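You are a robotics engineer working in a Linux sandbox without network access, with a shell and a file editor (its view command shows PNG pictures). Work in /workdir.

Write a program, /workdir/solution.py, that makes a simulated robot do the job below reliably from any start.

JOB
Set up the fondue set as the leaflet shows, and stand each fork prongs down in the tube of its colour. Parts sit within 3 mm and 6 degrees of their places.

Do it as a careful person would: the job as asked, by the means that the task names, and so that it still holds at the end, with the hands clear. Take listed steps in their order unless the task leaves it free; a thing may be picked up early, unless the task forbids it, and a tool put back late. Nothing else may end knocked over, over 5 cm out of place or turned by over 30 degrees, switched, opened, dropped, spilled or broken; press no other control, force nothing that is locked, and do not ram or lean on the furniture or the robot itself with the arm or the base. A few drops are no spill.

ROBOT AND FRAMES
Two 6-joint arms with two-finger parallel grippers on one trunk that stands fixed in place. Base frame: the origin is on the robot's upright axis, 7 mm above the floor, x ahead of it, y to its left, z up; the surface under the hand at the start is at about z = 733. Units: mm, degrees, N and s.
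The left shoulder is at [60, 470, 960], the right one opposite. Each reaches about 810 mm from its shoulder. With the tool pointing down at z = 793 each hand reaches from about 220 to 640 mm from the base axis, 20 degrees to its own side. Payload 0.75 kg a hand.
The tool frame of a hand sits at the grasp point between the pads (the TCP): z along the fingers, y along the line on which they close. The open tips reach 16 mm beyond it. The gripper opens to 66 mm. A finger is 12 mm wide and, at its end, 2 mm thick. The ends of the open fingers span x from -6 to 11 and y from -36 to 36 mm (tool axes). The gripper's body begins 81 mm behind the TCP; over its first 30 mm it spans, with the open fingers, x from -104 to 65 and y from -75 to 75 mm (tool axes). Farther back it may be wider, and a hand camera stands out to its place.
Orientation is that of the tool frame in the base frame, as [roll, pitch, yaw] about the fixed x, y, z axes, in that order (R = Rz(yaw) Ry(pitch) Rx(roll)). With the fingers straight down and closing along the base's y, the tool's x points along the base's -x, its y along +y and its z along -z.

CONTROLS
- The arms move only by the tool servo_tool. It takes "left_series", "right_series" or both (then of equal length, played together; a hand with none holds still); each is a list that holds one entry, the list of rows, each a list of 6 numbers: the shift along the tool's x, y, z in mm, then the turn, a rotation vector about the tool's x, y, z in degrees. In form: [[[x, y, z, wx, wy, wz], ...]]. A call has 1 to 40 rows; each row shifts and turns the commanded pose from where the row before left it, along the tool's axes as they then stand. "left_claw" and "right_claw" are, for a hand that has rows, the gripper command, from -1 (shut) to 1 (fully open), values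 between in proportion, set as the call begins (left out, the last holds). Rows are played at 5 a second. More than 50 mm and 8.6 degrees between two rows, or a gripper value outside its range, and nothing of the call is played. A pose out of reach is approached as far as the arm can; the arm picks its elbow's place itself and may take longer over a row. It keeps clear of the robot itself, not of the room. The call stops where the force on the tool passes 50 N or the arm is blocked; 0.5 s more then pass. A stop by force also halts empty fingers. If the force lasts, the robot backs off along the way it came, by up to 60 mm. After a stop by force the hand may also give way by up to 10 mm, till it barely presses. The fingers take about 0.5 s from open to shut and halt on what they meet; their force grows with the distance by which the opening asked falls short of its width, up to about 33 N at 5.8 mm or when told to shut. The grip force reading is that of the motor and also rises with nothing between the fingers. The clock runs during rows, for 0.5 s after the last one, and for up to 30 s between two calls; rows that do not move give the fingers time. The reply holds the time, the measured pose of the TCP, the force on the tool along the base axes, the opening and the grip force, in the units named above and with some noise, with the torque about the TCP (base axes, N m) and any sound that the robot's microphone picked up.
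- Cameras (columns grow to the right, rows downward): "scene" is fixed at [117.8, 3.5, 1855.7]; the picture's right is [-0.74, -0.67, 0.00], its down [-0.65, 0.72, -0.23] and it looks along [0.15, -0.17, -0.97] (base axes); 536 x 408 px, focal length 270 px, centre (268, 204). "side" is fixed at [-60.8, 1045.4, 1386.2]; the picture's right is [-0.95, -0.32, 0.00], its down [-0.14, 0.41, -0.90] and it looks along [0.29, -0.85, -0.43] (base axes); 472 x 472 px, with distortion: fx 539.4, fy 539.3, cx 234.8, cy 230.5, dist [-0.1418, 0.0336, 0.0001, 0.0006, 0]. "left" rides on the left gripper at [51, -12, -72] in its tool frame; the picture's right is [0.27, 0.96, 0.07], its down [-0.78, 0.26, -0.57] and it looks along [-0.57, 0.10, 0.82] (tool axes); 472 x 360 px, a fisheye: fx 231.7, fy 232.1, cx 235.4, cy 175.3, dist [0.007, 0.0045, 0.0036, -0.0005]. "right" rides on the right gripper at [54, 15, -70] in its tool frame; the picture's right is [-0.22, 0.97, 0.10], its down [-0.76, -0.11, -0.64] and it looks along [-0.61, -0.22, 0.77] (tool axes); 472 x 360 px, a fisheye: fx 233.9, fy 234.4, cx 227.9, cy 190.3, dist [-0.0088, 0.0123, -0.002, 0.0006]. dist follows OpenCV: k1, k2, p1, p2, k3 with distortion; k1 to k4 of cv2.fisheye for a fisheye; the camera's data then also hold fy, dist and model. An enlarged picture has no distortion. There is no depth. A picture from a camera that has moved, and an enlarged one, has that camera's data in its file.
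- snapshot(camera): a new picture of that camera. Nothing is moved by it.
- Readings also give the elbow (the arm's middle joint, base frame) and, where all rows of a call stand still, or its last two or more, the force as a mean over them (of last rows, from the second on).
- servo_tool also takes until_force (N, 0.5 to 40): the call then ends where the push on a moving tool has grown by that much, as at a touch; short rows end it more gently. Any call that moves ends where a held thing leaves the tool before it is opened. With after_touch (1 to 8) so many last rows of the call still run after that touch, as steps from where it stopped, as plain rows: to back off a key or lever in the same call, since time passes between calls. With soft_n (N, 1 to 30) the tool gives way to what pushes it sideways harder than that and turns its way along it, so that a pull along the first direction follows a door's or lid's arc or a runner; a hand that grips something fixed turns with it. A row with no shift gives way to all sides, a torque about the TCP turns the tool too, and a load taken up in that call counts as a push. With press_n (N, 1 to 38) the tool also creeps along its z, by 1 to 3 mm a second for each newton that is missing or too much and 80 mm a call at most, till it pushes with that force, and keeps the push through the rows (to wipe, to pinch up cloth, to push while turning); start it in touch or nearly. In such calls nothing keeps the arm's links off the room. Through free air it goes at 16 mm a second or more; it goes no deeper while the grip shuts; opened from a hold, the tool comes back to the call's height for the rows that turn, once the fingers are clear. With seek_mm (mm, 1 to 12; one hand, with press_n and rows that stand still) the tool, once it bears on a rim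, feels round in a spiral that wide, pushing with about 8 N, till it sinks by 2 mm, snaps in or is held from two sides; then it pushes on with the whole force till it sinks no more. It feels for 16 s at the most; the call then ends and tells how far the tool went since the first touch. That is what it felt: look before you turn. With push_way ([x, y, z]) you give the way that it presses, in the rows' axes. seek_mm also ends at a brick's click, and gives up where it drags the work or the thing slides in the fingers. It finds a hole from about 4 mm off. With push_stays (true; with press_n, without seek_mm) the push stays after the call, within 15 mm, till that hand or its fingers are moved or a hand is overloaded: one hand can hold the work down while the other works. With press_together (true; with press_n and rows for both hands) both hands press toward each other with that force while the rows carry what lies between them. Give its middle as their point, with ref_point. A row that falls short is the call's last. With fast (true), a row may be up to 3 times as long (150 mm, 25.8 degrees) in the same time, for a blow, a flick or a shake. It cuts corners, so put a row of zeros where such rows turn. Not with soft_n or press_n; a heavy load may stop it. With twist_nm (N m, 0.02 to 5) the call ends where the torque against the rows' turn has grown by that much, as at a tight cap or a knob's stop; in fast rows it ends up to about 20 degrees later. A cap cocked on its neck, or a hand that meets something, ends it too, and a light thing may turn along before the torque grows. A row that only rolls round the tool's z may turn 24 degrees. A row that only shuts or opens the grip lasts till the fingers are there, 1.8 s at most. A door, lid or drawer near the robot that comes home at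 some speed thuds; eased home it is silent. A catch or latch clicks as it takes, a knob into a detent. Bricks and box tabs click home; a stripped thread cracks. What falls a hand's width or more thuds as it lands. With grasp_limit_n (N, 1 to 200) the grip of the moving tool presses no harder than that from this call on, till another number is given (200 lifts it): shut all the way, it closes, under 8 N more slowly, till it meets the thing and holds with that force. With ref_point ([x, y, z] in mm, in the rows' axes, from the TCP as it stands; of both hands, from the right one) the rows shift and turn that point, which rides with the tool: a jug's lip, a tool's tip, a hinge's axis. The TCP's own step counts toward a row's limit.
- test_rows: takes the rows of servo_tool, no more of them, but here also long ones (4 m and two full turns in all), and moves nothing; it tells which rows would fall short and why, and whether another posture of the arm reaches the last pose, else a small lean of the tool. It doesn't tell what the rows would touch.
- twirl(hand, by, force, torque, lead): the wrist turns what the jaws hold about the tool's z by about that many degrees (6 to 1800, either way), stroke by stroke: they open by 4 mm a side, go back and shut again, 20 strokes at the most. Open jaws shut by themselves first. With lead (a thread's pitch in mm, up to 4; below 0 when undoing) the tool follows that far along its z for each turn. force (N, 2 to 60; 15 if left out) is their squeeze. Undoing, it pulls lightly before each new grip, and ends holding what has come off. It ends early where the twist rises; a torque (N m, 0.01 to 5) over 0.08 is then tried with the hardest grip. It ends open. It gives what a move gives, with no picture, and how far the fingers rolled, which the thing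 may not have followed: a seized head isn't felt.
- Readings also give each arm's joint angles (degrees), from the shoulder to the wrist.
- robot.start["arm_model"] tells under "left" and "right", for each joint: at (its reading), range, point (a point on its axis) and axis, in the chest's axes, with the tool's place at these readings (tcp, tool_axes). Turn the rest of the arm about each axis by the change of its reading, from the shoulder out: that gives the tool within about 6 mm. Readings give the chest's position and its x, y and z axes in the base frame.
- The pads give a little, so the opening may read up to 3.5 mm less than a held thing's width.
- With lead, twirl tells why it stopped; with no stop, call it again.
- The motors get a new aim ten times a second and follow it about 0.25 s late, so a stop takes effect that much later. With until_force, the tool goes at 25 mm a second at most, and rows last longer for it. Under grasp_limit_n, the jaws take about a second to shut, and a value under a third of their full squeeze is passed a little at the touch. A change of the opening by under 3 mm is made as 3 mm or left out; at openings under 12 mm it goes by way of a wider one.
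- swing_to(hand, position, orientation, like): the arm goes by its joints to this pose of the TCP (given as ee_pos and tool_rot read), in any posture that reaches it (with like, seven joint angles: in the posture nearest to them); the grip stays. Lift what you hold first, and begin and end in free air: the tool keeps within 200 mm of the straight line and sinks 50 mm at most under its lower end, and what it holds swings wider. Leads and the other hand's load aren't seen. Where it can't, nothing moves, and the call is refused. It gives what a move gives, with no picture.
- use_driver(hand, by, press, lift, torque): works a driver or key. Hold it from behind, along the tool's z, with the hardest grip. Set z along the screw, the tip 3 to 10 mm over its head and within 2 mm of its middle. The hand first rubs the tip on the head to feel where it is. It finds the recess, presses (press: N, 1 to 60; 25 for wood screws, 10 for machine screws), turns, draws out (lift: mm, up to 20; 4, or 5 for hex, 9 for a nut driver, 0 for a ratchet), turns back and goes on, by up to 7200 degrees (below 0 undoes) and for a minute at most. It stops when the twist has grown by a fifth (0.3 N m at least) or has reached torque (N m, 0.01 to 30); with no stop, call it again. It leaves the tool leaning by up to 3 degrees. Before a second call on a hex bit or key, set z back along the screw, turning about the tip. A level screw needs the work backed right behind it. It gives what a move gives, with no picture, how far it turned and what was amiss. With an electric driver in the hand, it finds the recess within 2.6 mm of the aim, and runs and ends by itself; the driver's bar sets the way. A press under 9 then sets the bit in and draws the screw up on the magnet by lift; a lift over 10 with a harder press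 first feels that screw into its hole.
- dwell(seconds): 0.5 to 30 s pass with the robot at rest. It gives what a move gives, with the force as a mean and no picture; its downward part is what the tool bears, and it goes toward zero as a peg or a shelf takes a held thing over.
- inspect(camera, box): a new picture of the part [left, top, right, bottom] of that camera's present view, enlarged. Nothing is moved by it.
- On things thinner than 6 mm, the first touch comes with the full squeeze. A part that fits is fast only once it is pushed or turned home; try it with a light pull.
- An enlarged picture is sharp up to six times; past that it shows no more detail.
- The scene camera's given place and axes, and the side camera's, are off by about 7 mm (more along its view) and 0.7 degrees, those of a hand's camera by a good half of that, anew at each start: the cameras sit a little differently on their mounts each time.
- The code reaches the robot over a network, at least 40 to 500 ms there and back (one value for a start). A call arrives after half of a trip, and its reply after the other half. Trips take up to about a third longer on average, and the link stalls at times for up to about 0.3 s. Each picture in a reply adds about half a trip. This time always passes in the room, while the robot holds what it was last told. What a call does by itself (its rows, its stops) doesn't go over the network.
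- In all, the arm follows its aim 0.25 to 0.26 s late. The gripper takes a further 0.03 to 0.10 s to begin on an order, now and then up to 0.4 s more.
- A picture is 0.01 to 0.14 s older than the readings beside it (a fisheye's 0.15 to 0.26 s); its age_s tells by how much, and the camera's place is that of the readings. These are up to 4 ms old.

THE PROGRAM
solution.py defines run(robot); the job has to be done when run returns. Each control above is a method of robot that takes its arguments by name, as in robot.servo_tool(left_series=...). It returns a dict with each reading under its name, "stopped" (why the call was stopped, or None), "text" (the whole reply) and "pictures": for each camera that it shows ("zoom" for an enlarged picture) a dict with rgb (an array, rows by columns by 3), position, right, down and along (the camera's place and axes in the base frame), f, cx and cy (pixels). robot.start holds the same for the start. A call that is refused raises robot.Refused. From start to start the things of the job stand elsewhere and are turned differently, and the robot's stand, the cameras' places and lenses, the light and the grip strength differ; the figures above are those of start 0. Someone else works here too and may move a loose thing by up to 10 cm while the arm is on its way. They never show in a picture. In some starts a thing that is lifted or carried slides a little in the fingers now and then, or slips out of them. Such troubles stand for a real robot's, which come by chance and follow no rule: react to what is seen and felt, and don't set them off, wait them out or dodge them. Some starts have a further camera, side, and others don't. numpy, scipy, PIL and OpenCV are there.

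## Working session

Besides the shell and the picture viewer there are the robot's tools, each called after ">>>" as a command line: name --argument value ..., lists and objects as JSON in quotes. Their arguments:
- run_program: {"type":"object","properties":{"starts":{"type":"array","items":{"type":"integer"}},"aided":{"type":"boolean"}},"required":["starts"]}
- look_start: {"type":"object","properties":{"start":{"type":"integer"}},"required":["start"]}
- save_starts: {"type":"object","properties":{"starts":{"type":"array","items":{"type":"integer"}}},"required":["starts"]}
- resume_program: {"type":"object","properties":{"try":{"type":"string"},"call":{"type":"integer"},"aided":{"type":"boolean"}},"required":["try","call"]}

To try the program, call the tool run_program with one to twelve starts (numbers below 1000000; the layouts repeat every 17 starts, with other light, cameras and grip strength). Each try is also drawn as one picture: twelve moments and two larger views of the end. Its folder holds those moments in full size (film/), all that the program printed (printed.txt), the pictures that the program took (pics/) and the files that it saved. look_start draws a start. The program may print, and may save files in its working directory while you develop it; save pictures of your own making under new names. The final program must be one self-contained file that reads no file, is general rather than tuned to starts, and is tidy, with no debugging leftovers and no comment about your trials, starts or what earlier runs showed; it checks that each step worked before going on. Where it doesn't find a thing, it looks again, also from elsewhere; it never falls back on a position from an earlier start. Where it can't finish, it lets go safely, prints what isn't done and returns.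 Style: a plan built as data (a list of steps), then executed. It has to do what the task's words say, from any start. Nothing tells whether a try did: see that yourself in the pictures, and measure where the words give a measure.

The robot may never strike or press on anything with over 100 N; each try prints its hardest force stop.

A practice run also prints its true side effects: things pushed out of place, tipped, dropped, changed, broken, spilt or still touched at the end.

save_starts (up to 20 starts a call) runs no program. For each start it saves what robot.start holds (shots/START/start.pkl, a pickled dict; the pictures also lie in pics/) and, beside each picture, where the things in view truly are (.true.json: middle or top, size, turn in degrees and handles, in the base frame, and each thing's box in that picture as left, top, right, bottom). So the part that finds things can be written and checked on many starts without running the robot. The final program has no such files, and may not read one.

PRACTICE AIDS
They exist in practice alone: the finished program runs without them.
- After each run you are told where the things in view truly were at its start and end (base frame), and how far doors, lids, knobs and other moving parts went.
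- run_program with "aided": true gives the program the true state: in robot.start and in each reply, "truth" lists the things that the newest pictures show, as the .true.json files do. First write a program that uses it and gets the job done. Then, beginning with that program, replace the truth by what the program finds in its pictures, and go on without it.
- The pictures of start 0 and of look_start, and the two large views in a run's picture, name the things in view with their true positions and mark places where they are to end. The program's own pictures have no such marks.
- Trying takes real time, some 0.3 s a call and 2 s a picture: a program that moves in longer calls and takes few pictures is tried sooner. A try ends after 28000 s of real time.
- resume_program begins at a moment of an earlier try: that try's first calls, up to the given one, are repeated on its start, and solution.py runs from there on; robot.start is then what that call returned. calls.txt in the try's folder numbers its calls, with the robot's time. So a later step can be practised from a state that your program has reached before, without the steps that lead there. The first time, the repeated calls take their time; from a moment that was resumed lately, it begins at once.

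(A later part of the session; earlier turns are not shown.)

```bash
cd /workdir && cat src/j_work.py
```

```text
# ---------------------------------------------------------------------------
# Skills: calibrating, finding, picking, placing and recovering
# ---------------------------------------------------------------------------

# Where a part is offered in turn until it goes in: along and across the hand, in units of the step's play.
OFFERS = ((0, 0), (0, 0), (1, 0), (-1, 0), (0, 1), (0, -1), (2, 0), (-2, 0), (0, 2), (0, -2), (3, 0), (-3, 0))
# The parts of the table at which a hand's camera looks for a thing that doesn't show from above.
LOOKOUTS = ((420, -200), (420, 150), (400, -480), (400, 400), (620, -300), (620, 100))


@dataclass(eq=False)
class Step:
    """One part and its place on the slab."""
    text: str
    parts: list             # any loose one of these serves
    place: np.ndarray
    depth: float            # how far the part sinks into, or over, what takes it
    stage: int = 0          # the steps of one stage may come in any order
    guides: tuple = ()      # the steps whose parts take this one
    after: tuple = ()       # other steps that have to be done first
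    play: float = 1.0       # by how many millimetres an offer is moved after one that failed
    allowed: tuple = (3.0, 6.0)     # how far off, and how far turned, it may seem; more if its place holds it captive
    part: Thing = None      # the part that is in the place
    riders: tuple = ()      # the steps whose parts are resting on it
    tries: int = 0
    done: bool = False

    def error(self):
        """How far the part is from its place, as a share of what is allowed."""
        off, kind = inverse(self.place) @ self.part.local, self.part.kind
        yaw = wrap(yaw_of(off), kind.period) if kind.period and not kind.slender else 0.0
        aside = max(norm(apply(off - HERE, share * kind.shape.middle * [1, 1, 0])[:2]) for share in (0, 1))
        distance = math.hypot(aside, max(off[2, 3], 0.3 * -off[2, 3]))
        return max(distance / self.allowed[0], math.hypot(tilt_of(off), yaw) / self.allowed[1])

    def passes(self):
        """Whether the part is well within its limits; with each try, less is asked."""
        return self.error() < min(0.6 + 0.1 * self.tries, 1.0)


class Worker:
    def __init__(self, robot):
        self.robot, self.world = robot, World(robot)
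        self.planner = Planner(self.world)
        self.shunned = []       # the grasps that were tried since a step last went well
        self.slides_left = 4

    # Getting about

    @staticmethod
    def parking(arm):
        return flat(230, 680 * arm.sign, 1080, 50 * arm.sign) @ turn(1, 180)

    def go(self, arm, tool):
        if not arm.friction.plausible:
            arm.regain()
        path, arm.ceiling = self.planner.route(arm, tool), -np.inf
        arm.follow(path)

    def travel(self, arm, tool):
        """Takes a hand to a pose; the other one gets out of the way unless it holds something."""
        other = self.world.other_arm(arm)
        if not other.held:
            self.park(other)
        self.go(arm, tool)
        arm.ceiling = tool[2, 3]

    def park(self, *arms):
        """Parks these hands, the highest first."""
        for arm in sorted(arms, key=lambda arm: -arm.hand.pose[2, 3]):
            if not arm.parked:
                self.go(arm, self.parking(arm))
                arm.parked = True

    def swing_away(self, arm):
        """Parks a hand that is high above the table, from any posture."""
        arm.swing(self.parking(arm))
        arm.parked = True

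    def go_to_see(self, arm, points, distances, seen_from=(), apart=None, along=np.zeros(3)):
        views = self.planner.viewpoints(arm, points, distances, seen_from, apart, along)
        if len(views):
            self.travel(arm, views[0])
        return len(views) > 0

    # Finding things

    def prepare(self):
        """Finds the things and calibrates the arms; returns the tube of each colour."""
        world = self.world
        for arm in world.arms:
            self.swing_away(arm)
        world.survey()
        self.locate([world.slab])
        for arm in world.arms:
            self.calibrate(arm)
        shot = self.look_over()
        self.locate([world.slab])
        self.planner.mark_ground()
        return world.tube_colours(shot)

    def calibrate(self, arm):
        """Learns how the camera sits from the fingers, and the errors of the joints from views of the slab."""
        world, seen_from, misses = self.world, [], 0
        while len(seen_from) < 3 + misses:
            points = apply(world.slab.pose, SLAB.points)
            if not self.go_to_see(arm, points[::20], (170, 230, 300), seen_from, world.slab):
                break
            if not seen_from:
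                self.find_mount(arm)
                arm.grip(WIDEST)
            seen_from.append(arm.joints)
            shot = world.shots(arm, points, 1)[0]
            fit = world.measure(shot, world.slab, news=False)
            if fit.score > SEEN + max(0.06 - 0.03 * misses, 0):
                world.absorb(shot, world.slab, fit)
            elif (misses := misses + 1) > 3 or not world.still_there(world.slab):
                raise Trouble("the slab isn't where it was")

    def find_mount(self, arm):
        """Fits the fingers at three openings, and takes the fit that agrees best with the other two."""
        world, found = self.world, []
        for opening in (30, 42, 54):
            arm.grip(opening, 5)
            ends = [(x, y * (opening / 2 + 6), z) for x, z in ((-8, 0), (10, FINGER_TIP + 12)) for y in (-1, 1)]
            shot = world.shots(arm, apply(arm.hand.pose, ends), 1)[0]
            sighting = Sighting(shot.image, seen_fingers(arm.opening))
            found.append((shot, sighting.fit(shot.back @ arm.hand.pose, world.belief.doubt(arm.hand, arm.camera), 16)))
        shot, fit = min(found, key=lambda entry: sum(gap(entry[1].at, other.at)[0] for _, other in found))
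        if not fit.good:
            raise Trouble(f"the {arm.side} camera doesn't show the fingers")
        world.absorb(shot, arm.hand, fit)

    def locate(self, parts):
        """One of these that is loose and whose place is known; if there is none, the hands' cameras search."""
        world, parts = self.world, [part for part in parts if not part.seated]
        for x, y in LOOKOUTS:
            if any(part.located for part in parts):
                break
            arm = next(arm for arm in world.arms if arm.sign * y > 0)
            area = apply(world.table.pose, [(x + dx, y + dy, 0) for dx in (-60, 60) for dy in (-60, 60)])
            if self.go_to_see(arm, area, (260, 330)):
                world.search(world.top_shot_by(arm), parts)
        found = [part for part in parts if part.located]
        if not found:
            raise Trouble(f"the {parts[0].name} is nowhere to be seen")
        return found[0]

    @staticmethod
    def near(thing, point, reach=110):
        points = apply(thing.pose, thing.kind.points)
        return points[np.linalg.norm(points - point, axis=1) < reach]

    # Picking

    def look_at_loose(self, arm, thing, tool):
        """Measures a thing that is about to be gripped; if it doesn't show, it may lie higher, lower or askew."""
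        world = self.world
        holders = [(world.block, world.nudge(world.block))] if thing.parent is world.block else []
        askew = loose((3, 3, 8, 6, 6, 0), upright_at(thing.pose, thing.shape.middle))
        for jolt in (world.nudge(thing), world.nudge(thing) + askew):
            if world.look(arm, self.near(thing, tool[:3, 3]), holders + [(thing, jolt)])[thing].good:
                return
        thing.missed.append(thing.middle)
        raise Trouble(f"the {thing.name} isn't where it was")

    def seize(self, thing, move):
        """Brings the fingers round a thing and shuts them."""
        arm, grasp = move.arm, move.grasp

        def tool():
            return thing.pose @ move.spin @ grasp.at

        arm.claw = grasp.opening
        self.travel(arm, shift(z=HOVER) @ tool())
        self.look_at_loose(arm, thing, tool())
        arm.hover(tool(), TIPS, 13, 1.5)
        self.look_at_loose(arm, thing, tool())
        arm.hover(tool(), TIPS, 4, 1.2)
        if arm.sink(tool(), TIPS) > 3.2:
            raise Trouble(f"the fingers don't get down to the {thing.name}")
        arm.grip(0)
        if arm.empty or not -4.5 < arm.opening - grasp.width < 3:
            arm.grip(grasp.opening)
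            thing.missed.append(thing.middle)
            raise Trouble(f"the fingers didn't close on the {thing.name}")

    def draw_in_slab(self):
        """Slides the slab nearer if it has been pushed out of the arms' reach."""
        world, slab = self.world, self.locate([self.world.slab])
        while self.slides_left and (move := self.planner.slab_move()):
            self.slides_left -= 1
            self.seize(slab, move)
            arm, start = move.arm, move.arm.hand.pose
            with contextlib.suppress(Trouble):
                arm.straight(move.spot @ inverse(slab.pose) @ start, 3)
                arm.relax()
            arm.grip(move.grasp.opening)
            slab.put(world.table, shift(*arm.offset(start, TIPS)[:2]) @ slab.local, loose((5, 5, 0.2, 0.1, 0.1, 6)))
            self.recover()
            self.look_over()
            self.locate([slab])

    def pick(self, thing, move):
        arm = move.arm
        self.seize(thing, move)
        self.take(arm, thing, move)
        arm.straight(shift(z=HOVER) @ arm.hand.pose, 0.3 * arm.pace)
        self.look_in_hand(arm)

    def take(self, arm, thing, move):
        """From now on the thing rides in the hand. The pads have centred it, and may have turned a thin wall."""
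        local, spin = inverse(arm.hand.pose) @ thing.pose @ move.spin, adjoint(inverse(move.spin))
        doubt = spin @ self.world.belief.doubt(thing, arm.hand) @ spin.T
        doubt += loose((0.4, 0.6, 0.4, 1, 0.5, 1 if move.grasp.width > 6 else 3.5), move.grasp.at @ shift(z=10))
        local[1, 3] -= (local @ move.grasp.at)[1, 3]
        arm.held, arm.source = thing, (thing.parent, thing.pose)
        thing.put(arm.hand, local, doubt)
        thing.seated, thing.missed = False, []
        arm.load(thing.kind.mass)

    @staticmethod
    def slide(arm):
        """The covariance of a slide in the fingers. A fork's swing can be told only if its prongs are in view."""
        thing = arm.held
        swing = 0.7 if thing.kind.slender and not arm.faces(thing.local[None, :3, 3])[0] else 5
        return loose((3, 0.4, 3, 0.6 * swing, swing, 1.5), inverse(thing.local) @ shift(z=10))

    def look_in_hand(self, arm):
        thing, slide = arm.held, self.slide(arm)
        sinking = loose((0, 0, 12, 0, 0, 0), upright_at(thing.pose, thing.shape.middle))
        for reach, jolt in ((110, slide), (155, 6 * slide), (155, 3 * slide + sinking)):
            if self.world.look(arm, self.near(thing, arm.hand.pose[:3, 3], reach), [(thing, jolt)])[thing].good:
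                return
        raise Trouble(f"the {thing.name} doesn't sit in the hand as it should")

    # Placing

    def set_down(self, arm, places, costs=0.0):
        """Sets the held thing down at the best of these places on the table."""
        thing, place = arm.held, self.planner.place_for(arm, places, 35, costs)
        self.travel(arm, shift(z=35) @ place @ inverse(thing.local))
        fit = self.world.look(arm, self.near(thing, arm.hand.pose[:3, 3], 190), [(thing, self.slide(arm))])[thing]
        tool = self.planner.place_for(arm, place[None], 35) @ inverse(thing.local)
        if fit.good:
            arm.hover(tool, TIPS, 8, 3)
        if arm.sink(tool, TIPS, -1) > 15 and fit.good:
            raise Trouble(f"the {thing.name} doesn't get down to the table")
        self.let_go(arm, place, self.world.table)
        self.world.look(arm, self.near(thing, arm.hand.pose[:3, 3], 190), [(thing, self.world.nudge(thing))])

    def target_of(self, step):
        """The step's place, shifted toward the parts that take it."""
        shifts = [(guide.part.local - guide.place)[:2, 3] for guide in step.guides]
        return self.world.slab.pose @ shift(*np.mean([(0, 0), *shifts], 0)) @ step.place

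    def look_at_place(self, arm, step, height):
        """Measures the held part, and then its foot against what takes it, with every camera that is near."""
        world, thing, slide = self.world, arm.held, self.slide(arm)
        takers, found = [world.slab] + [guide.part for guide in step.guides], set()
        if thing.kind.slender:
            self.look_in_hand(arm)
        reach, around, slide = (50, 30, 0.3 * slide) if thing.kind.slender else (190, 80, slide)
        lookers = [looker for looker in (world.other_arm(arm), arm) if not looker.parked]
        for looker in lookers:
            points = np.vstack([self.near(thing, thing.pose[:3, 3] + max(step.depth - height, 0) * UP, reach),
                                self.near(world.slab, apply(self.target_of(step), step.depth * UP), around)])
            things = [(taker, None if taker in found else world.nudge(taker, 2, 1)) for taker in takers]
            fits = world.look(looker, points, things + [(thing, slide)])
            found |= {seen for seen, fit in fits.items() if fit.good}
        if found.isdisjoint(takers) and not fits[world.slab].hidden:
            raise Trouble("the slab isn't where it was")
        if thing not in found:
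            self.look_in_hand(arm)

    def post_spotter(self, arm, place):
        """Brings the other hand to where its camera will see the foot of the held part at this place."""
        world, spotter, outline = self.world, self.world.other_arm(arm), arm.held.kind.points
        points = apply(place, outline[outline[:, 2] < 65])
        with contextlib.suppress(NoWay):
            if self.go_to_see(spotter, points[some(len(points), 40)], (200, 260, 320), apart=arm.held,
                              along=arm.hand.pose[:3, 1]):
                world.look(spotter, self.near(world.slab, place[:3, 3], 200), [(world.slab, None)], 1)

    @staticmethod
    def entered(thing, target, depth):
        """Whether a part is down in what takes it, and neither caught on its rim nor beside it."""
        rises = apply(thing.pose - target, thing.kind.sole)[:, 2]
        return rises.max() < np.clip(0.7 * depth, 4.5, 10) and norm(apply(thing.pose - target, depth * UP)[:2]) < 7

    def insert(self, arm, step):
        """Brings the held part down into its place and lets go."""
        thing, rise, target = arm.held, step.depth + 25, self.target_of(step)
        spin = inverse(target) @ self.planner.place_for(arm, target @ thing.kind.turns, rise)

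        def aim(along=0, across=0):
            tool = self.target_of(step) @ spin @ inverse(thing.local)
            aside = step.play * (across * tool[:3, 1] + along * np.cross(tool[:3, 1], UP))
            return shift(*aside[:2]) @ tool, thing.local[:3, 3]

        self.travel(arm, shift(z=rise) @ aim()[0])
        self.post_spotter(arm, shift(z=step.depth + 5) @ target @ spin)
        self.look_at_place(arm, step, rise)
        for offer in OFFERS:
            self.planner.place_for(arm, (self.target_of(step) @ spin)[None], rise)
            arm.hover(*aim(), step.depth + 7, 1.5)
            self.look_at_place(arm, step, step.depth + 7)
            arm.hover(*aim(*offer), step.depth + 2.5, 0.7)
            height = arm.sink(*aim(*offer), min(0.15 * step.depth, 3))
            if height < 15:
                self.look_at_place(arm, step, height)
                if self.entered(thing, self.target_of(step) @ spin, step.depth):
                    break
        else:
            raise Trouble(f"the {thing.name} doesn't go into its place")
        for lift, tolerance in zip((2, 3.5, 4.5), min(step.allowed[0] / 3, 3) * np.array([1.0, 1.3, 1.6])):
            arm.hover(*aim(), lift, 0.7 * tolerance, 5, free=False)
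            arm.sink(*aim(), 0.4)
            if thing.kind.level:
                self.look_at_place(arm, step, 0)
            if norm(arm.offset(*aim())[:2]) < tolerance:
                break
        self.let_go(arm, self.target_of(step) @ spin, self.world.slab)

    def let_go(self, arm, target, onto):
        """Opens the fingers and lifts the hand clear."""
        thing = arm.held
        arm.load(0.0)
        turned = turn(2, yaw_of(thing.pose @ inverse(target))) @ target
        place = pose([*thing.pose[:2, 3], target[2, 3]], turned[:3, :3])
        arm.held = None
        thing.put(onto, inverse(onto.pose) @ place, loose((0, 0, 0.3, 0.3, 0.3, 0), upright_at(place, (0, 0, 0))))
        thing.loosen(self.world.nudge(thing, 1, 1.5))
        arm.grip(min(arm.opening + RELEASE, WIDEST))
        top = apply(place, thing.kind.points)[:, 2].max()
        arm.straight(shift(z=max(HOVER, top + 20 - apply(arm.hand.pose, TIPS)[2])) @ arm.hand.pose, 10)

    def look_at_seated(self, arm, thing, place):
        """Measures a part that was put in its place, from other sides if it doesn't show."""
        world, seen_from = self.world, []
        if thing.kind.slender:
            thing.loosen(loose((1, 1, 0.5, 3, 3, 10), shift(z=25)))
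        settling = loose((3, 3, 3, 3, 3, 3 if thing.kind.period else 0))
        while True:
            points = self.near(thing, thing.middle)
            fits = [world.look(looker, points, [(world.slab, None), (thing, settling)])[thing]
                    for looker in (world.other_arm(arm), arm) if not looker.parked]
            if any(fit.good for fit in fits):
                self.bed(thing, place)
                return
            seen_from.append(arm.joints)
            if len(seen_from) > 2 or not self.go_to_see(arm, points[::5], (110, 160), seen_from, thing):
                thing.lose()
                raise Trouble(f"the {thing.name} didn't stay in its place")

    def bed(self, thing, place):
        """A part that seems to be about as low as its place, or lower, rests on what takes it."""
        if thing.local[2, 3] - place[2, 3] < 1.2:
            at = shift(z=place[2, 3] - thing.local[2, 3]) @ thing.local
            self.world.belief.absorb(thing, self.world.slab, at, np.diag([0, 0, 10, 0, 0, 0]))

    def recheck(self, step):
        """Whether a part that seemed to be out of its place passes when it is seen from near by."""
        thing = step.part
        arm = min(self.world.arms, key=lambda arm: gap(arm.shoulder, thing.pose)[0])
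        thing.loosen(self.world.nudge(thing, 1, 1.5))
        if self.go_to_see(arm, self.near(thing, thing.middle)[::5], (110, 160), apart=thing):
            self.look_at_seated(arm, thing, step.place)
        return step.passes()

    def straighten(self, step):
        """Turns a part in its place, together with the parts that rest on it."""
        world, move = self.world, self.planner.slide_for(step.part, self.target_of(step))
        if not move:
            raise Trouble(f"there is no way to grip the {step.part.name}")
        arm = move.arm
        self.seize(step.part, move)
        arm.hover(self.target_of(step) @ move.grasp.at, TIPS, 0, 0.6, 4, free=False)
        arm.relax()
        arm.grip(move.grasp.opening)
        change, parts = step.place @ inverse(step.part.local), [each.part for each in (step, *step.riders)]
        for part in parts:
            part.put(world.slab, change @ part.local, world.nudge(part, 1, 2))
        self.back_off(arm)
        shown = [(world.slab, None)] + [(part, world.nudge(part, 2, 4)) for part in parts if part.kind.has_handle]
        world.look(arm, self.near(step.part, step.part.middle), shown)

    def install(self, step):
        """Carries out one step, by way of the table if no single grasp serves."""
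        self.draw_in_slab()
        if step.part and self.recheck(step):
            return
        if step.riders:
            self.straighten(step)
            return
        thing = step.part or self.locate(step.parts)
        for _ in range(3):
            self.park(*self.world.arms)
            move = self.planner.move_for(thing, self.target_of(step), step.depth + 25, self.shunned)
            self.shunned.append(move.grasp)
            self.pick(thing, move)
            if move.spot is None:
                self.insert(move.arm, step)
                self.look_at_seated(move.arm, thing, step.place)
                thing.seated, step.part, self.shunned = True, thing, []
                return
            self.set_down(move.arm, move.spot @ thing.kind.turns)
            self.shunned.pop()
        raise Trouble(f"the {thing.name} doesn't come within reach of its place")

    # Recovering

    def look_over(self):
        self.park(*self.world.arms)
        return self.world.survey()

    @staticmethod
    def back_off(arm):
        """Lifts a hand to the height from which it came down, and notes if it has lost its load."""
        if arm.held and arm.empty:
            arm.load(0.0)
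            arm.held.lose()
            arm.held = None
        if not arm.held and not arm.claw:
            arm.grip(arm.opening + RELEASE)
        rise, arm.ceiling = arm.ceiling - arm.hand.pose[2, 3], -np.inf
        if rise > 5:
            arm.straight(shift(z=rise) @ arm.hand.pose, 10)

    def put_back(self, arm):
        """Sets the held thing down where it was taken, or on free table near there."""
        thing, (support, source) = arm.held, arm.source
        places, costs = self.planner.free_places(thing)
        costs += np.linalg.norm(carried(places, thing.shape.middle[None])[:, 0] - apply(source, thing.shape.middle),
                                axis=1) / 150
        if support is self.world.table:
            places, costs = np.concatenate([places, [source]]), np.append(costs, 0)
        turns = thing.kind.turns
        self.set_down(arm, (places[:, None] @ turns).reshape(-1, 4, 4), np.repeat(costs, len(turns)))

    def recover(self):
        """After a trouble: both hands empty and parked."""
        arms = sorted((arm for arm in self.world.arms if not arm.parked), key=lambda arm: bool(arm.held))
        for arm in arms:
            self.back_off(arm)
        for arm in arms:
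            if arm.held:
                self.put_back(arm)
            self.park(arm)

    def retreat(self):
        """The last resort: a hand lowers what it holds until it bears on something, lets go, rises and swings away."""
        for arm in self.world.arms:
            start, table = arm.hand.pose, self.world.table.pose[2, 3]
            if arm.held:
                thing = arm.held
                with contextlib.suppress(Trouble):
                    arm.sink(shift(z=table - apply(thing.pose, thing.kind.points)[:, 2].min()) @ start, TIPS)
                arm.load(0.0)
                arm.held = None
                thing.put(self.world.table, inverse(self.world.table.pose) @ thing.pose, loose((5, 5, 5, 5, 5, 5)))
                arm.grip(arm.opening + RELEASE)
            if not arm.parked:
                with contextlib.suppress(Trouble):
                    for rise in np.arange(40, table + 320 - start[2, 3], 40):
                        arm.straight(shift(z=rise) @ start)
                self.swing_away(arm)
```

```bash
cd /workdir && cat src/k_main.py src/h_world.py
```

```text
# ---------------------------------------------------------------------------
# The plan, and carrying it out
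# ---------------------------------------------------------------------------

TRIES = 6


def make_plan(world, tubes):
    """The steps of the leaflet. Sockets and tubes are filled from the far side to the near one."""
    def farness(place):
        return -norm((world.slab.pose @ place)[:2, 3] - world.arms[0].shoulder[:2, 3])

    seat = SEAT @ FLOOR
    cup = Step("set the burner cup in its seat", [world.cup], seat @ turn(2, -15), 6, 1)
    tin = Step("put the fuel tin in the cup", [world.tin], seat @ shift(z=4), 18, 2, (cup,), allowed=(6, 6))
    cover = Step("put the cover on the burner", [world.cover], seat @ flat(0, 0, 22, 15), 10, 3, (cup, tin))
    legs = [Step("stand a leg in its socket", world.legs, socket @ FLOOR, 23, 4, allowed=(7, 12))
            for socket in sorted(SOCKETS, key=farness)]
    ring = Step("set the iron ring on the legs", [world.ring], seat @ shift(z=80), 9, 5, tuple(legs),
                (cup, cover), allowed=(3, 4))
    pot = Step("set the caquelon on the ring", [world.pot], seat @ shift(z=85), 7, 6, (ring,))
    forks = [Step(f"stand the {fork.name} in its tube", [fork], tubes[fork.colour] @ FLOOR, 70, 7,
                  play=3.0, allowed=(25, 20))
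             for fork in sorted(world.forks, key=lambda fork: farness(tubes[fork.colour]))]
    return [cup, tin, cover, *legs, ring, pot, *forks]


def attempt(worker, action, *arguments):
    """The result of an action, or None after a trouble, from which the worker then recovers."""
    troubles = (Trouble, worker.robot.Refused, np.linalg.LinAlgError)
    try:
        return action(*arguments)
    except troubles as trouble:
        print(f"Trouble: {trouble}.")
    for remedy in (worker.recover, worker.recover, worker.recover, worker.retreat):
        with contextlib.suppress(*troubles):
            remedy()
            break
    return None


def judge(plan):
    """A step is done if its part is in its place. One that is only just within its limits
    is done anew while tries are left and it can still be moved."""
    for step in reversed(plan):
        if step.part and step.part.seated:
            step.riders = tuple(later for later in plan if later.part and step in later.guides)
            pinned = (any(later.part and step in later.after for later in plan)
                      or bool(step.riders) and not step.part.kind.has_handle)
            step.done = pinned or step.tries == TRIES or step.passes()
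        else:
            step.part, step.riders, step.done = None, (), False


def next_step(plan):
    ready = [step for step in plan
             if not step.done and step.tries < TRIES and all(other.done for other in step.guides + step.after)]
    return min(ready, key=lambda step: (step.stage, step.tries // 2), default=None)


def run(robot):
    worker = Worker(robot)
    tubes = next(filter(None, (attempt(worker, worker.prepare) for _ in range(TRIES))), None)
    if not tubes:
        print("Not done: everything, since the slab wasn't found.")
        return
    plan = make_plan(worker.world, tubes)
    while step := next_step(plan):
        step.tries += 1
        attempt(worker, worker.install, step)
        attempt(worker, worker.look_over)
        judge(plan)
    undone = [step.text for step in plan if not step.part or step.error() > 1]
    print("Not done: " + "; ".join(undone) + "." if undone else "The fondue set is set up.")


# ---------------------------------------------------------------------------
# The world: all things, and looking at them
# ---------------------------------------------------------------------------

@dataclass
class Shot:
    """A picture, the frame of its camera, and the arm that carries the camera."""
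    image: Image
    camera: Frame
    arm: Arm = None

    @property
    def back(self):
        """The base frame in the picture's axes."""
        return inverse(self.camera.pose @ self.image.turned)


def upright_at(place, point):
    """Level axes at a point of a thing that has this pose, in the thing's own frame."""
    return inverse(place) @ shift(*apply(place, point))


class World:
    def __init__(self, robot):
        self.robot, self.belief = robot, Belief()
        self.table = Frame(self.belief, None, shift(z=733), loose((0, 0, 8, 0.03, 0.03, 0)))
        self.overview = robot.start["pictures"]["scene"]
        self.overhead = Frame(self.belief, None, camera_pose(self.overview), loose((7, 7, 12, 0.7, 0.7, 0.7)))
        self.arms = [Arm(robot, self.belief, side) for side in ("right", "left")]
        self.things = [Thing(self.belief, kind) for kind in (SLAB, LEAFLET, POT, RING, REST, BLOCK, COVER, CUP, TIN)]
        (self.slab, self.leaflet, self.pot, self.ring, self.rest, self.block,
         self.cover, self.cup, self.tin) = self.things
        self.forks = [Thing(self.belief, FORK, colour) for colour in COLOURS]
        self.legs = [Thing(self.belief, LEG) for _ in SOCKETS]
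        self.things += self.forks + self.legs

    def others(self, thing=None):
        return [other for other in self.things if other.located and other is not thing]

    def other_arm(self, arm):
        return next(other for other in self.arms if other is not arm)

    def screens(self, shot, thing):
        """All that may hide a thing in a picture."""
        back = shot.back
        screens = [(other.shape, back @ other.pose, 0.8) for other in self.others(thing)]
        for arm in self.arms:
            if arm is shot.arm:
                screens.append((whole_fingers(round(arm.opening)), back @ arm.hand.pose, 0.5))
            elif not arm.parked:
                screens += [(shape, back @ place, 2.0) for shape, place in arm.body()]
        return screens

    def absorb(self, shot, thing, fit):
        self.belief.absorb(thing, shot.camera, shot.image.turned @ fit.at, fit.information, fit.pull)

    def measure(self, shot, thing, jolt=None, news=True, margin=0.04):
        """Fits a thing to a picture; a jolt is how it may have been shifted, which has to fit better by a margin.
        A good fit is taken in if it shows such a shift, or if the view is a new one."""
        screens, expected = self.screens(shot, thing), shot.back @ thing.pose
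        covariance = self.belief.doubt(thing, shot.camera)

        def best_fit(doubt):
            return max((Sighting(shot.image, shape, screens).fit(expected, doubt)
                        for shape in (thing.shape, *thing.kind.variants)), key=lambda fit: fit.score)

        fit = best_fit(covariance)
        if jolt is not None:
            shifted = best_fit(covariance + jolt)
            margin += 25 / max(shifted.length, 1) if thing is self.slab else 0
            lowest = apply(inverse(shot.back @ self.table.pose) @ shifted.at, thing.kind.points)[:, 2].min()
            if (shifted.good and shifted.score > fit.score + margin and lowest > -5
                    and shifted.length > max(0.6 * fit.length, 25)):
                thing.loosen(jolt)
                fit, news, covariance = shifted, True, covariance + jolt
        if fit.good and thing.kind.has_handle:
            # A round body fits however it is turned, so its handle is sought to both sides.
            sighting, twist = Sighting(shot.image, thing.shape, screens), loose((0, 0, 0, 0, 0, 8))
            turned = max((sighting.settle(fit.at @ turn(2, angle), expected, covariance + twist, 2.5)
                          for angle in (-12, -8, -4, 4, 8, 12)), key=lambda fit: fit.score)
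            if (turned.score - fit.score) * fit.length > 15 and turned.length > fit.length - 15:
                thing.loosen(twist)
                fit, news = turned, True
        if fit.good and news:
            self.absorb(shot, thing, fit)
        return fit

    def settle(self):
        """Lets the arms come to rest, since a picture is older than the readings beside it."""
        if not all(arm.settled for arm in self.arms):
            reply = self.robot.dwell(seconds=0.5)
            for arm in self.arms:
                arm.note(reply)
                arm.settled = True

    def shots(self, arm, points, most=2, widest=220):
        """Enlarged pictures from a hand's camera that cover the points."""
        self.settle()
        size, pixels = np.array(arm.lens["rgb"].shape[1::-1]), arm.fisheye(points)
        pixels = pixels[((pixels > 0) & (pixels < size)).all(1) & (np.linalg.norm(pixels - size / 2, axis=1) < 215)]
        groups = [pixels] if len(pixels) else []
        while 0 < len(groups) < most and np.ptp(groups[0], axis=0).max() > widest:
            along = groups[0][:, np.ptp(groups[0], axis=0).argmax()]
            first = along < (along.min() + along.max()) / 2
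            groups = sorted([groups[0][first], groups[0][~first], *groups[1:]], key=lambda g: -np.ptp(g, axis=0).max())
        found = []
        for group in groups:
            half = np.clip(np.ptp(group, axis=0).max() / 2 + 12, 50, widest / 2 + 20)
            middle = np.clip((group.min(0) + group.max(0)) / 2, half, size - half)
            found.append(self.enlarge(arm, [*(middle - half), *(middle + half)]))
        return found

    def zoom(self, arm, box):
        picture = self.robot.inspect(camera=arm.side, box=[float(side) for side in box])["pictures"]["zoom"]
        arm.note_tool(camera_pose(picture) @ inverse(arm.camera.nominal))
        return picture

    def enlarge(self, arm, box):
        return Shot(Image(self.zoom(arm, box)), arm.camera, arm)

    def look(self, arm, points, things, most=2):
        """Measures things (each with its jolt) round the points; returns the most telling fit of each."""
        shots = self.shots(arm, points, most)
        return {thing: max([self.measure(shot, thing, jolt) for shot in shots] or [Fit(HERE)],
                           key=lambda fit: (fit.good, fit.length)) for thing, jolt in things}

    def top_shot(self):
        """The table from the overhead camera."""
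        height = self.table.pose[2, 3]
        whole = self.robot.snapshot(camera="scene")["pictures"]["scene"]
        tiles = [self.robot.inspect(camera="scene", box=box)["pictures"]["zoom"] for box in tile_boxes(whole, height)]
        return Shot(join_tiles(whole, tiles, self.overhead.pose, height), self.overhead)

    def top_shot_by(self, arm):
        """The table as far as a hand's camera sees it."""
        self.settle()
        size = np.array(arm.lens["rgb"].shape[1::-1])
        corners = [size * (x, y) for x in (0.08, 0.44) for y in (0.03, 0.49)]
        tiles = [self.zoom(arm, [*corner, *(corner + 0.48 * size)]) for corner in corners]
        return Shot(join_tiles(tiles[0], tiles[1:], arm.camera.pose, self.table.pose[2, 3]), arm.camera, arm)

    def still_there(self, thing):
        fit = self.measure(self.top_shot(), thing, news=False)
        return fit.good or fit.hidden

    def survey(self):
        """Checks from above that the things are where they are believed to be, and searches for the others."""
        shot = self.top_shot()
        for thing in self.others():
            fit = self.measure(shot, thing, news=False)
            if thing.parent is self.table or thing.parent is self.slab and fit.length > 600:
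                fit = self.measure(shot, thing, self.nudge(thing), False, 0.2 if thing.seated else 0.06)
            gone = thing.parent is self.table and not (fit.good or fit.hidden)
            if gone or thing.misses_at(thing.pose) > 1:
                thing.parent = None
        self.search(shot, self.things)
        return shot

    def search(self, shot, things):
        lost = [thing for thing in things if thing.parent is None]
        search = TopSearch(shot.image) if lost else None
        for thing in lost:
            if thing.kind is LEG and self.block.located and not thing.missed:
                thing.put(self.block, BLOCK_HOLES[self.legs.index(thing)], loose((0.4, 0.4, 0.3, 1, 1, 0)))
            else:
                self.find(shot, search, thing)

    def nudge(self, thing, distance=5.0, angle=5.0):
        """The covariance of a push along the table."""
        lying = tilt_of(thing.pose) > 45
        return loose((distance, distance, 0, 0, 0, angle if thing.kind.period or lying else 0),
                     upright_at(thing.pose, thing.shape.middle * lying))

    def grey(self, shot):
        """The tone of the slab's top."""
        spots = [[x, y, 15] for x in range(30, 90, 10) for y in range(-80, 81, 10)]
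        tones = shot.image.colours(apply(shot.back @ self.slab.pose, spots)) if self.slab.located else []
        return np.median(tones, 0) if len(tones) else np.zeros(3)

    def weights(self, shot, search, thing):
        """How likely it is, from what else lies there and from the colour, that the anchor is over each cell."""
        cells = search.cells.reshape(-1, 3)
        weights = np.ones(len(cells))
        if thing is self.rest:
            weights *= np.linalg.norm(cells - self.ring.local[:3, 3], axis=1) < 30 if self.ring.located else 0
        else:
            eye = inverse(shot.back)[:3, 3]
            for other in self.others(thing):
                back = inverse(other.pose)
                covered = other.shape.hides(apply(back @ self.table.pose, cells), apply(back, eye), 0.0)
                weights[covered] *= 0.6 if other in (self.slab, self.rest) else 0.2
        if thing is self.leaflet and self.slab.located:
            weights *= cells[:, 0] > self.slab.local[0, 3] - 50
        if thing.colour:
            pixels = shot.image.pixels(apply(shot.back @ self.table.pose, search.cells + [0, 0, 12]))
            tones = cv2.remap(shot.image.smooth(1.5), pixels.astype(np.float32), None, cv2.INTER_LINEAR)
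            weights *= likeness(tones, self.grey(shot), thing.colour).ravel()
        return weights.reshape(search.cells.shape[:2])

    def find(self, shot, search, thing):
        """Searches the table for a thing and gives it its place."""
        kind, table = thing.kind, shot.back @ self.table.pose
        sighting = Sighting(shot.image, thing.shape, self.screens(shot, thing))
        weights = self.weights(shot, search, thing)
        pitch, fits = max(2.0, 170 / (kind.shape.radius + norm(kind.anchor - kind.shape.middle))), []
        for rest in kind.rests:
            period = kind.period if tilt_of(rest) < 45 else 360
            yaws = yaw_of(thing.local) + np.arange(-period / 2, period / 2 or 1, pitch)
            if kind is LEAFLET:
                yaws = np.arange(-135, -45, pitch)
            for place in search.candidates(table, kind, rest, yaws, weights, 4):
                sigma = (25 if kind is LEAFLET else 2.5, 2.5, 8, 0.5, 0.5, pitch if period else 0)
                about = HERE if kind is LEAFLET else upright_at(place, kind.anchor)
                fits.append((sighting.fit(table @ place, loose(sigma, about)), place, period))
        for fit, place, _ in fits:
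            fit.score *= 0.8 ** thing.misses_at(self.table.pose @ place) * (fit.length > 1.5 * kind.shape.radius)
        fit, place, period = max(fits, key=lambda entry: entry[0].score, default=(Fit(HERE), HERE, 0))
        if fit.good:
            lifted, sigma = self.footing(thing, place)
            thing.put(self.table, lifted, loose((40, 40, *sigma, 20 if period else 0), upright_at(place, kind.anchor)))
            self.absorb(shot, thing, fit)

    def footing(self, thing, place):
        """The pose of a thing on what lies under it, and the doubt about its height and its tilt."""
        if thing is self.leaflet:
            return place, (3, 2, 2)
        if thing is self.ring and (not self.rest.located or gap(self.rest.local, place)[0] < 25):
            return shift(z=12) @ place, (0.3, 0.2, 0.2)
        points = apply(self.table.pose @ place, thing.kind.points)
        touched = [other for other in self.others(thing) if thing.kind.mass
                   and other.shape.distance(apply(inverse(other.pose), points)).min() < -4]
        return (shift(z=10) @ place, (8, 8, 8)) if touched else (place, (0.2, 0.15, 0.15))

    def tube_colours(self, shot):
        """The tube that belongs to each colour."""
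        rim = [polar(8.2, angle, 72)[:3, 3] for angle in range(0, 360, 20)]
        tones = [shot.image.colours(apply(shot.back @ self.slab.pose @ tube, rim)) for tube in TUBES]
        shades = np.array([chroma(np.median(t, 0) - self.grey(shot)) if len(t) else np.zeros(2) for t in tones])
        order = max(itertools.permutations(range(len(TUBES))),
                    key=lambda order: (shades[list(order)] * list(COLOURS.values())).sum())
        return {colour: TUBES[k] for colour, k in zip(COLOURS, order)}
```

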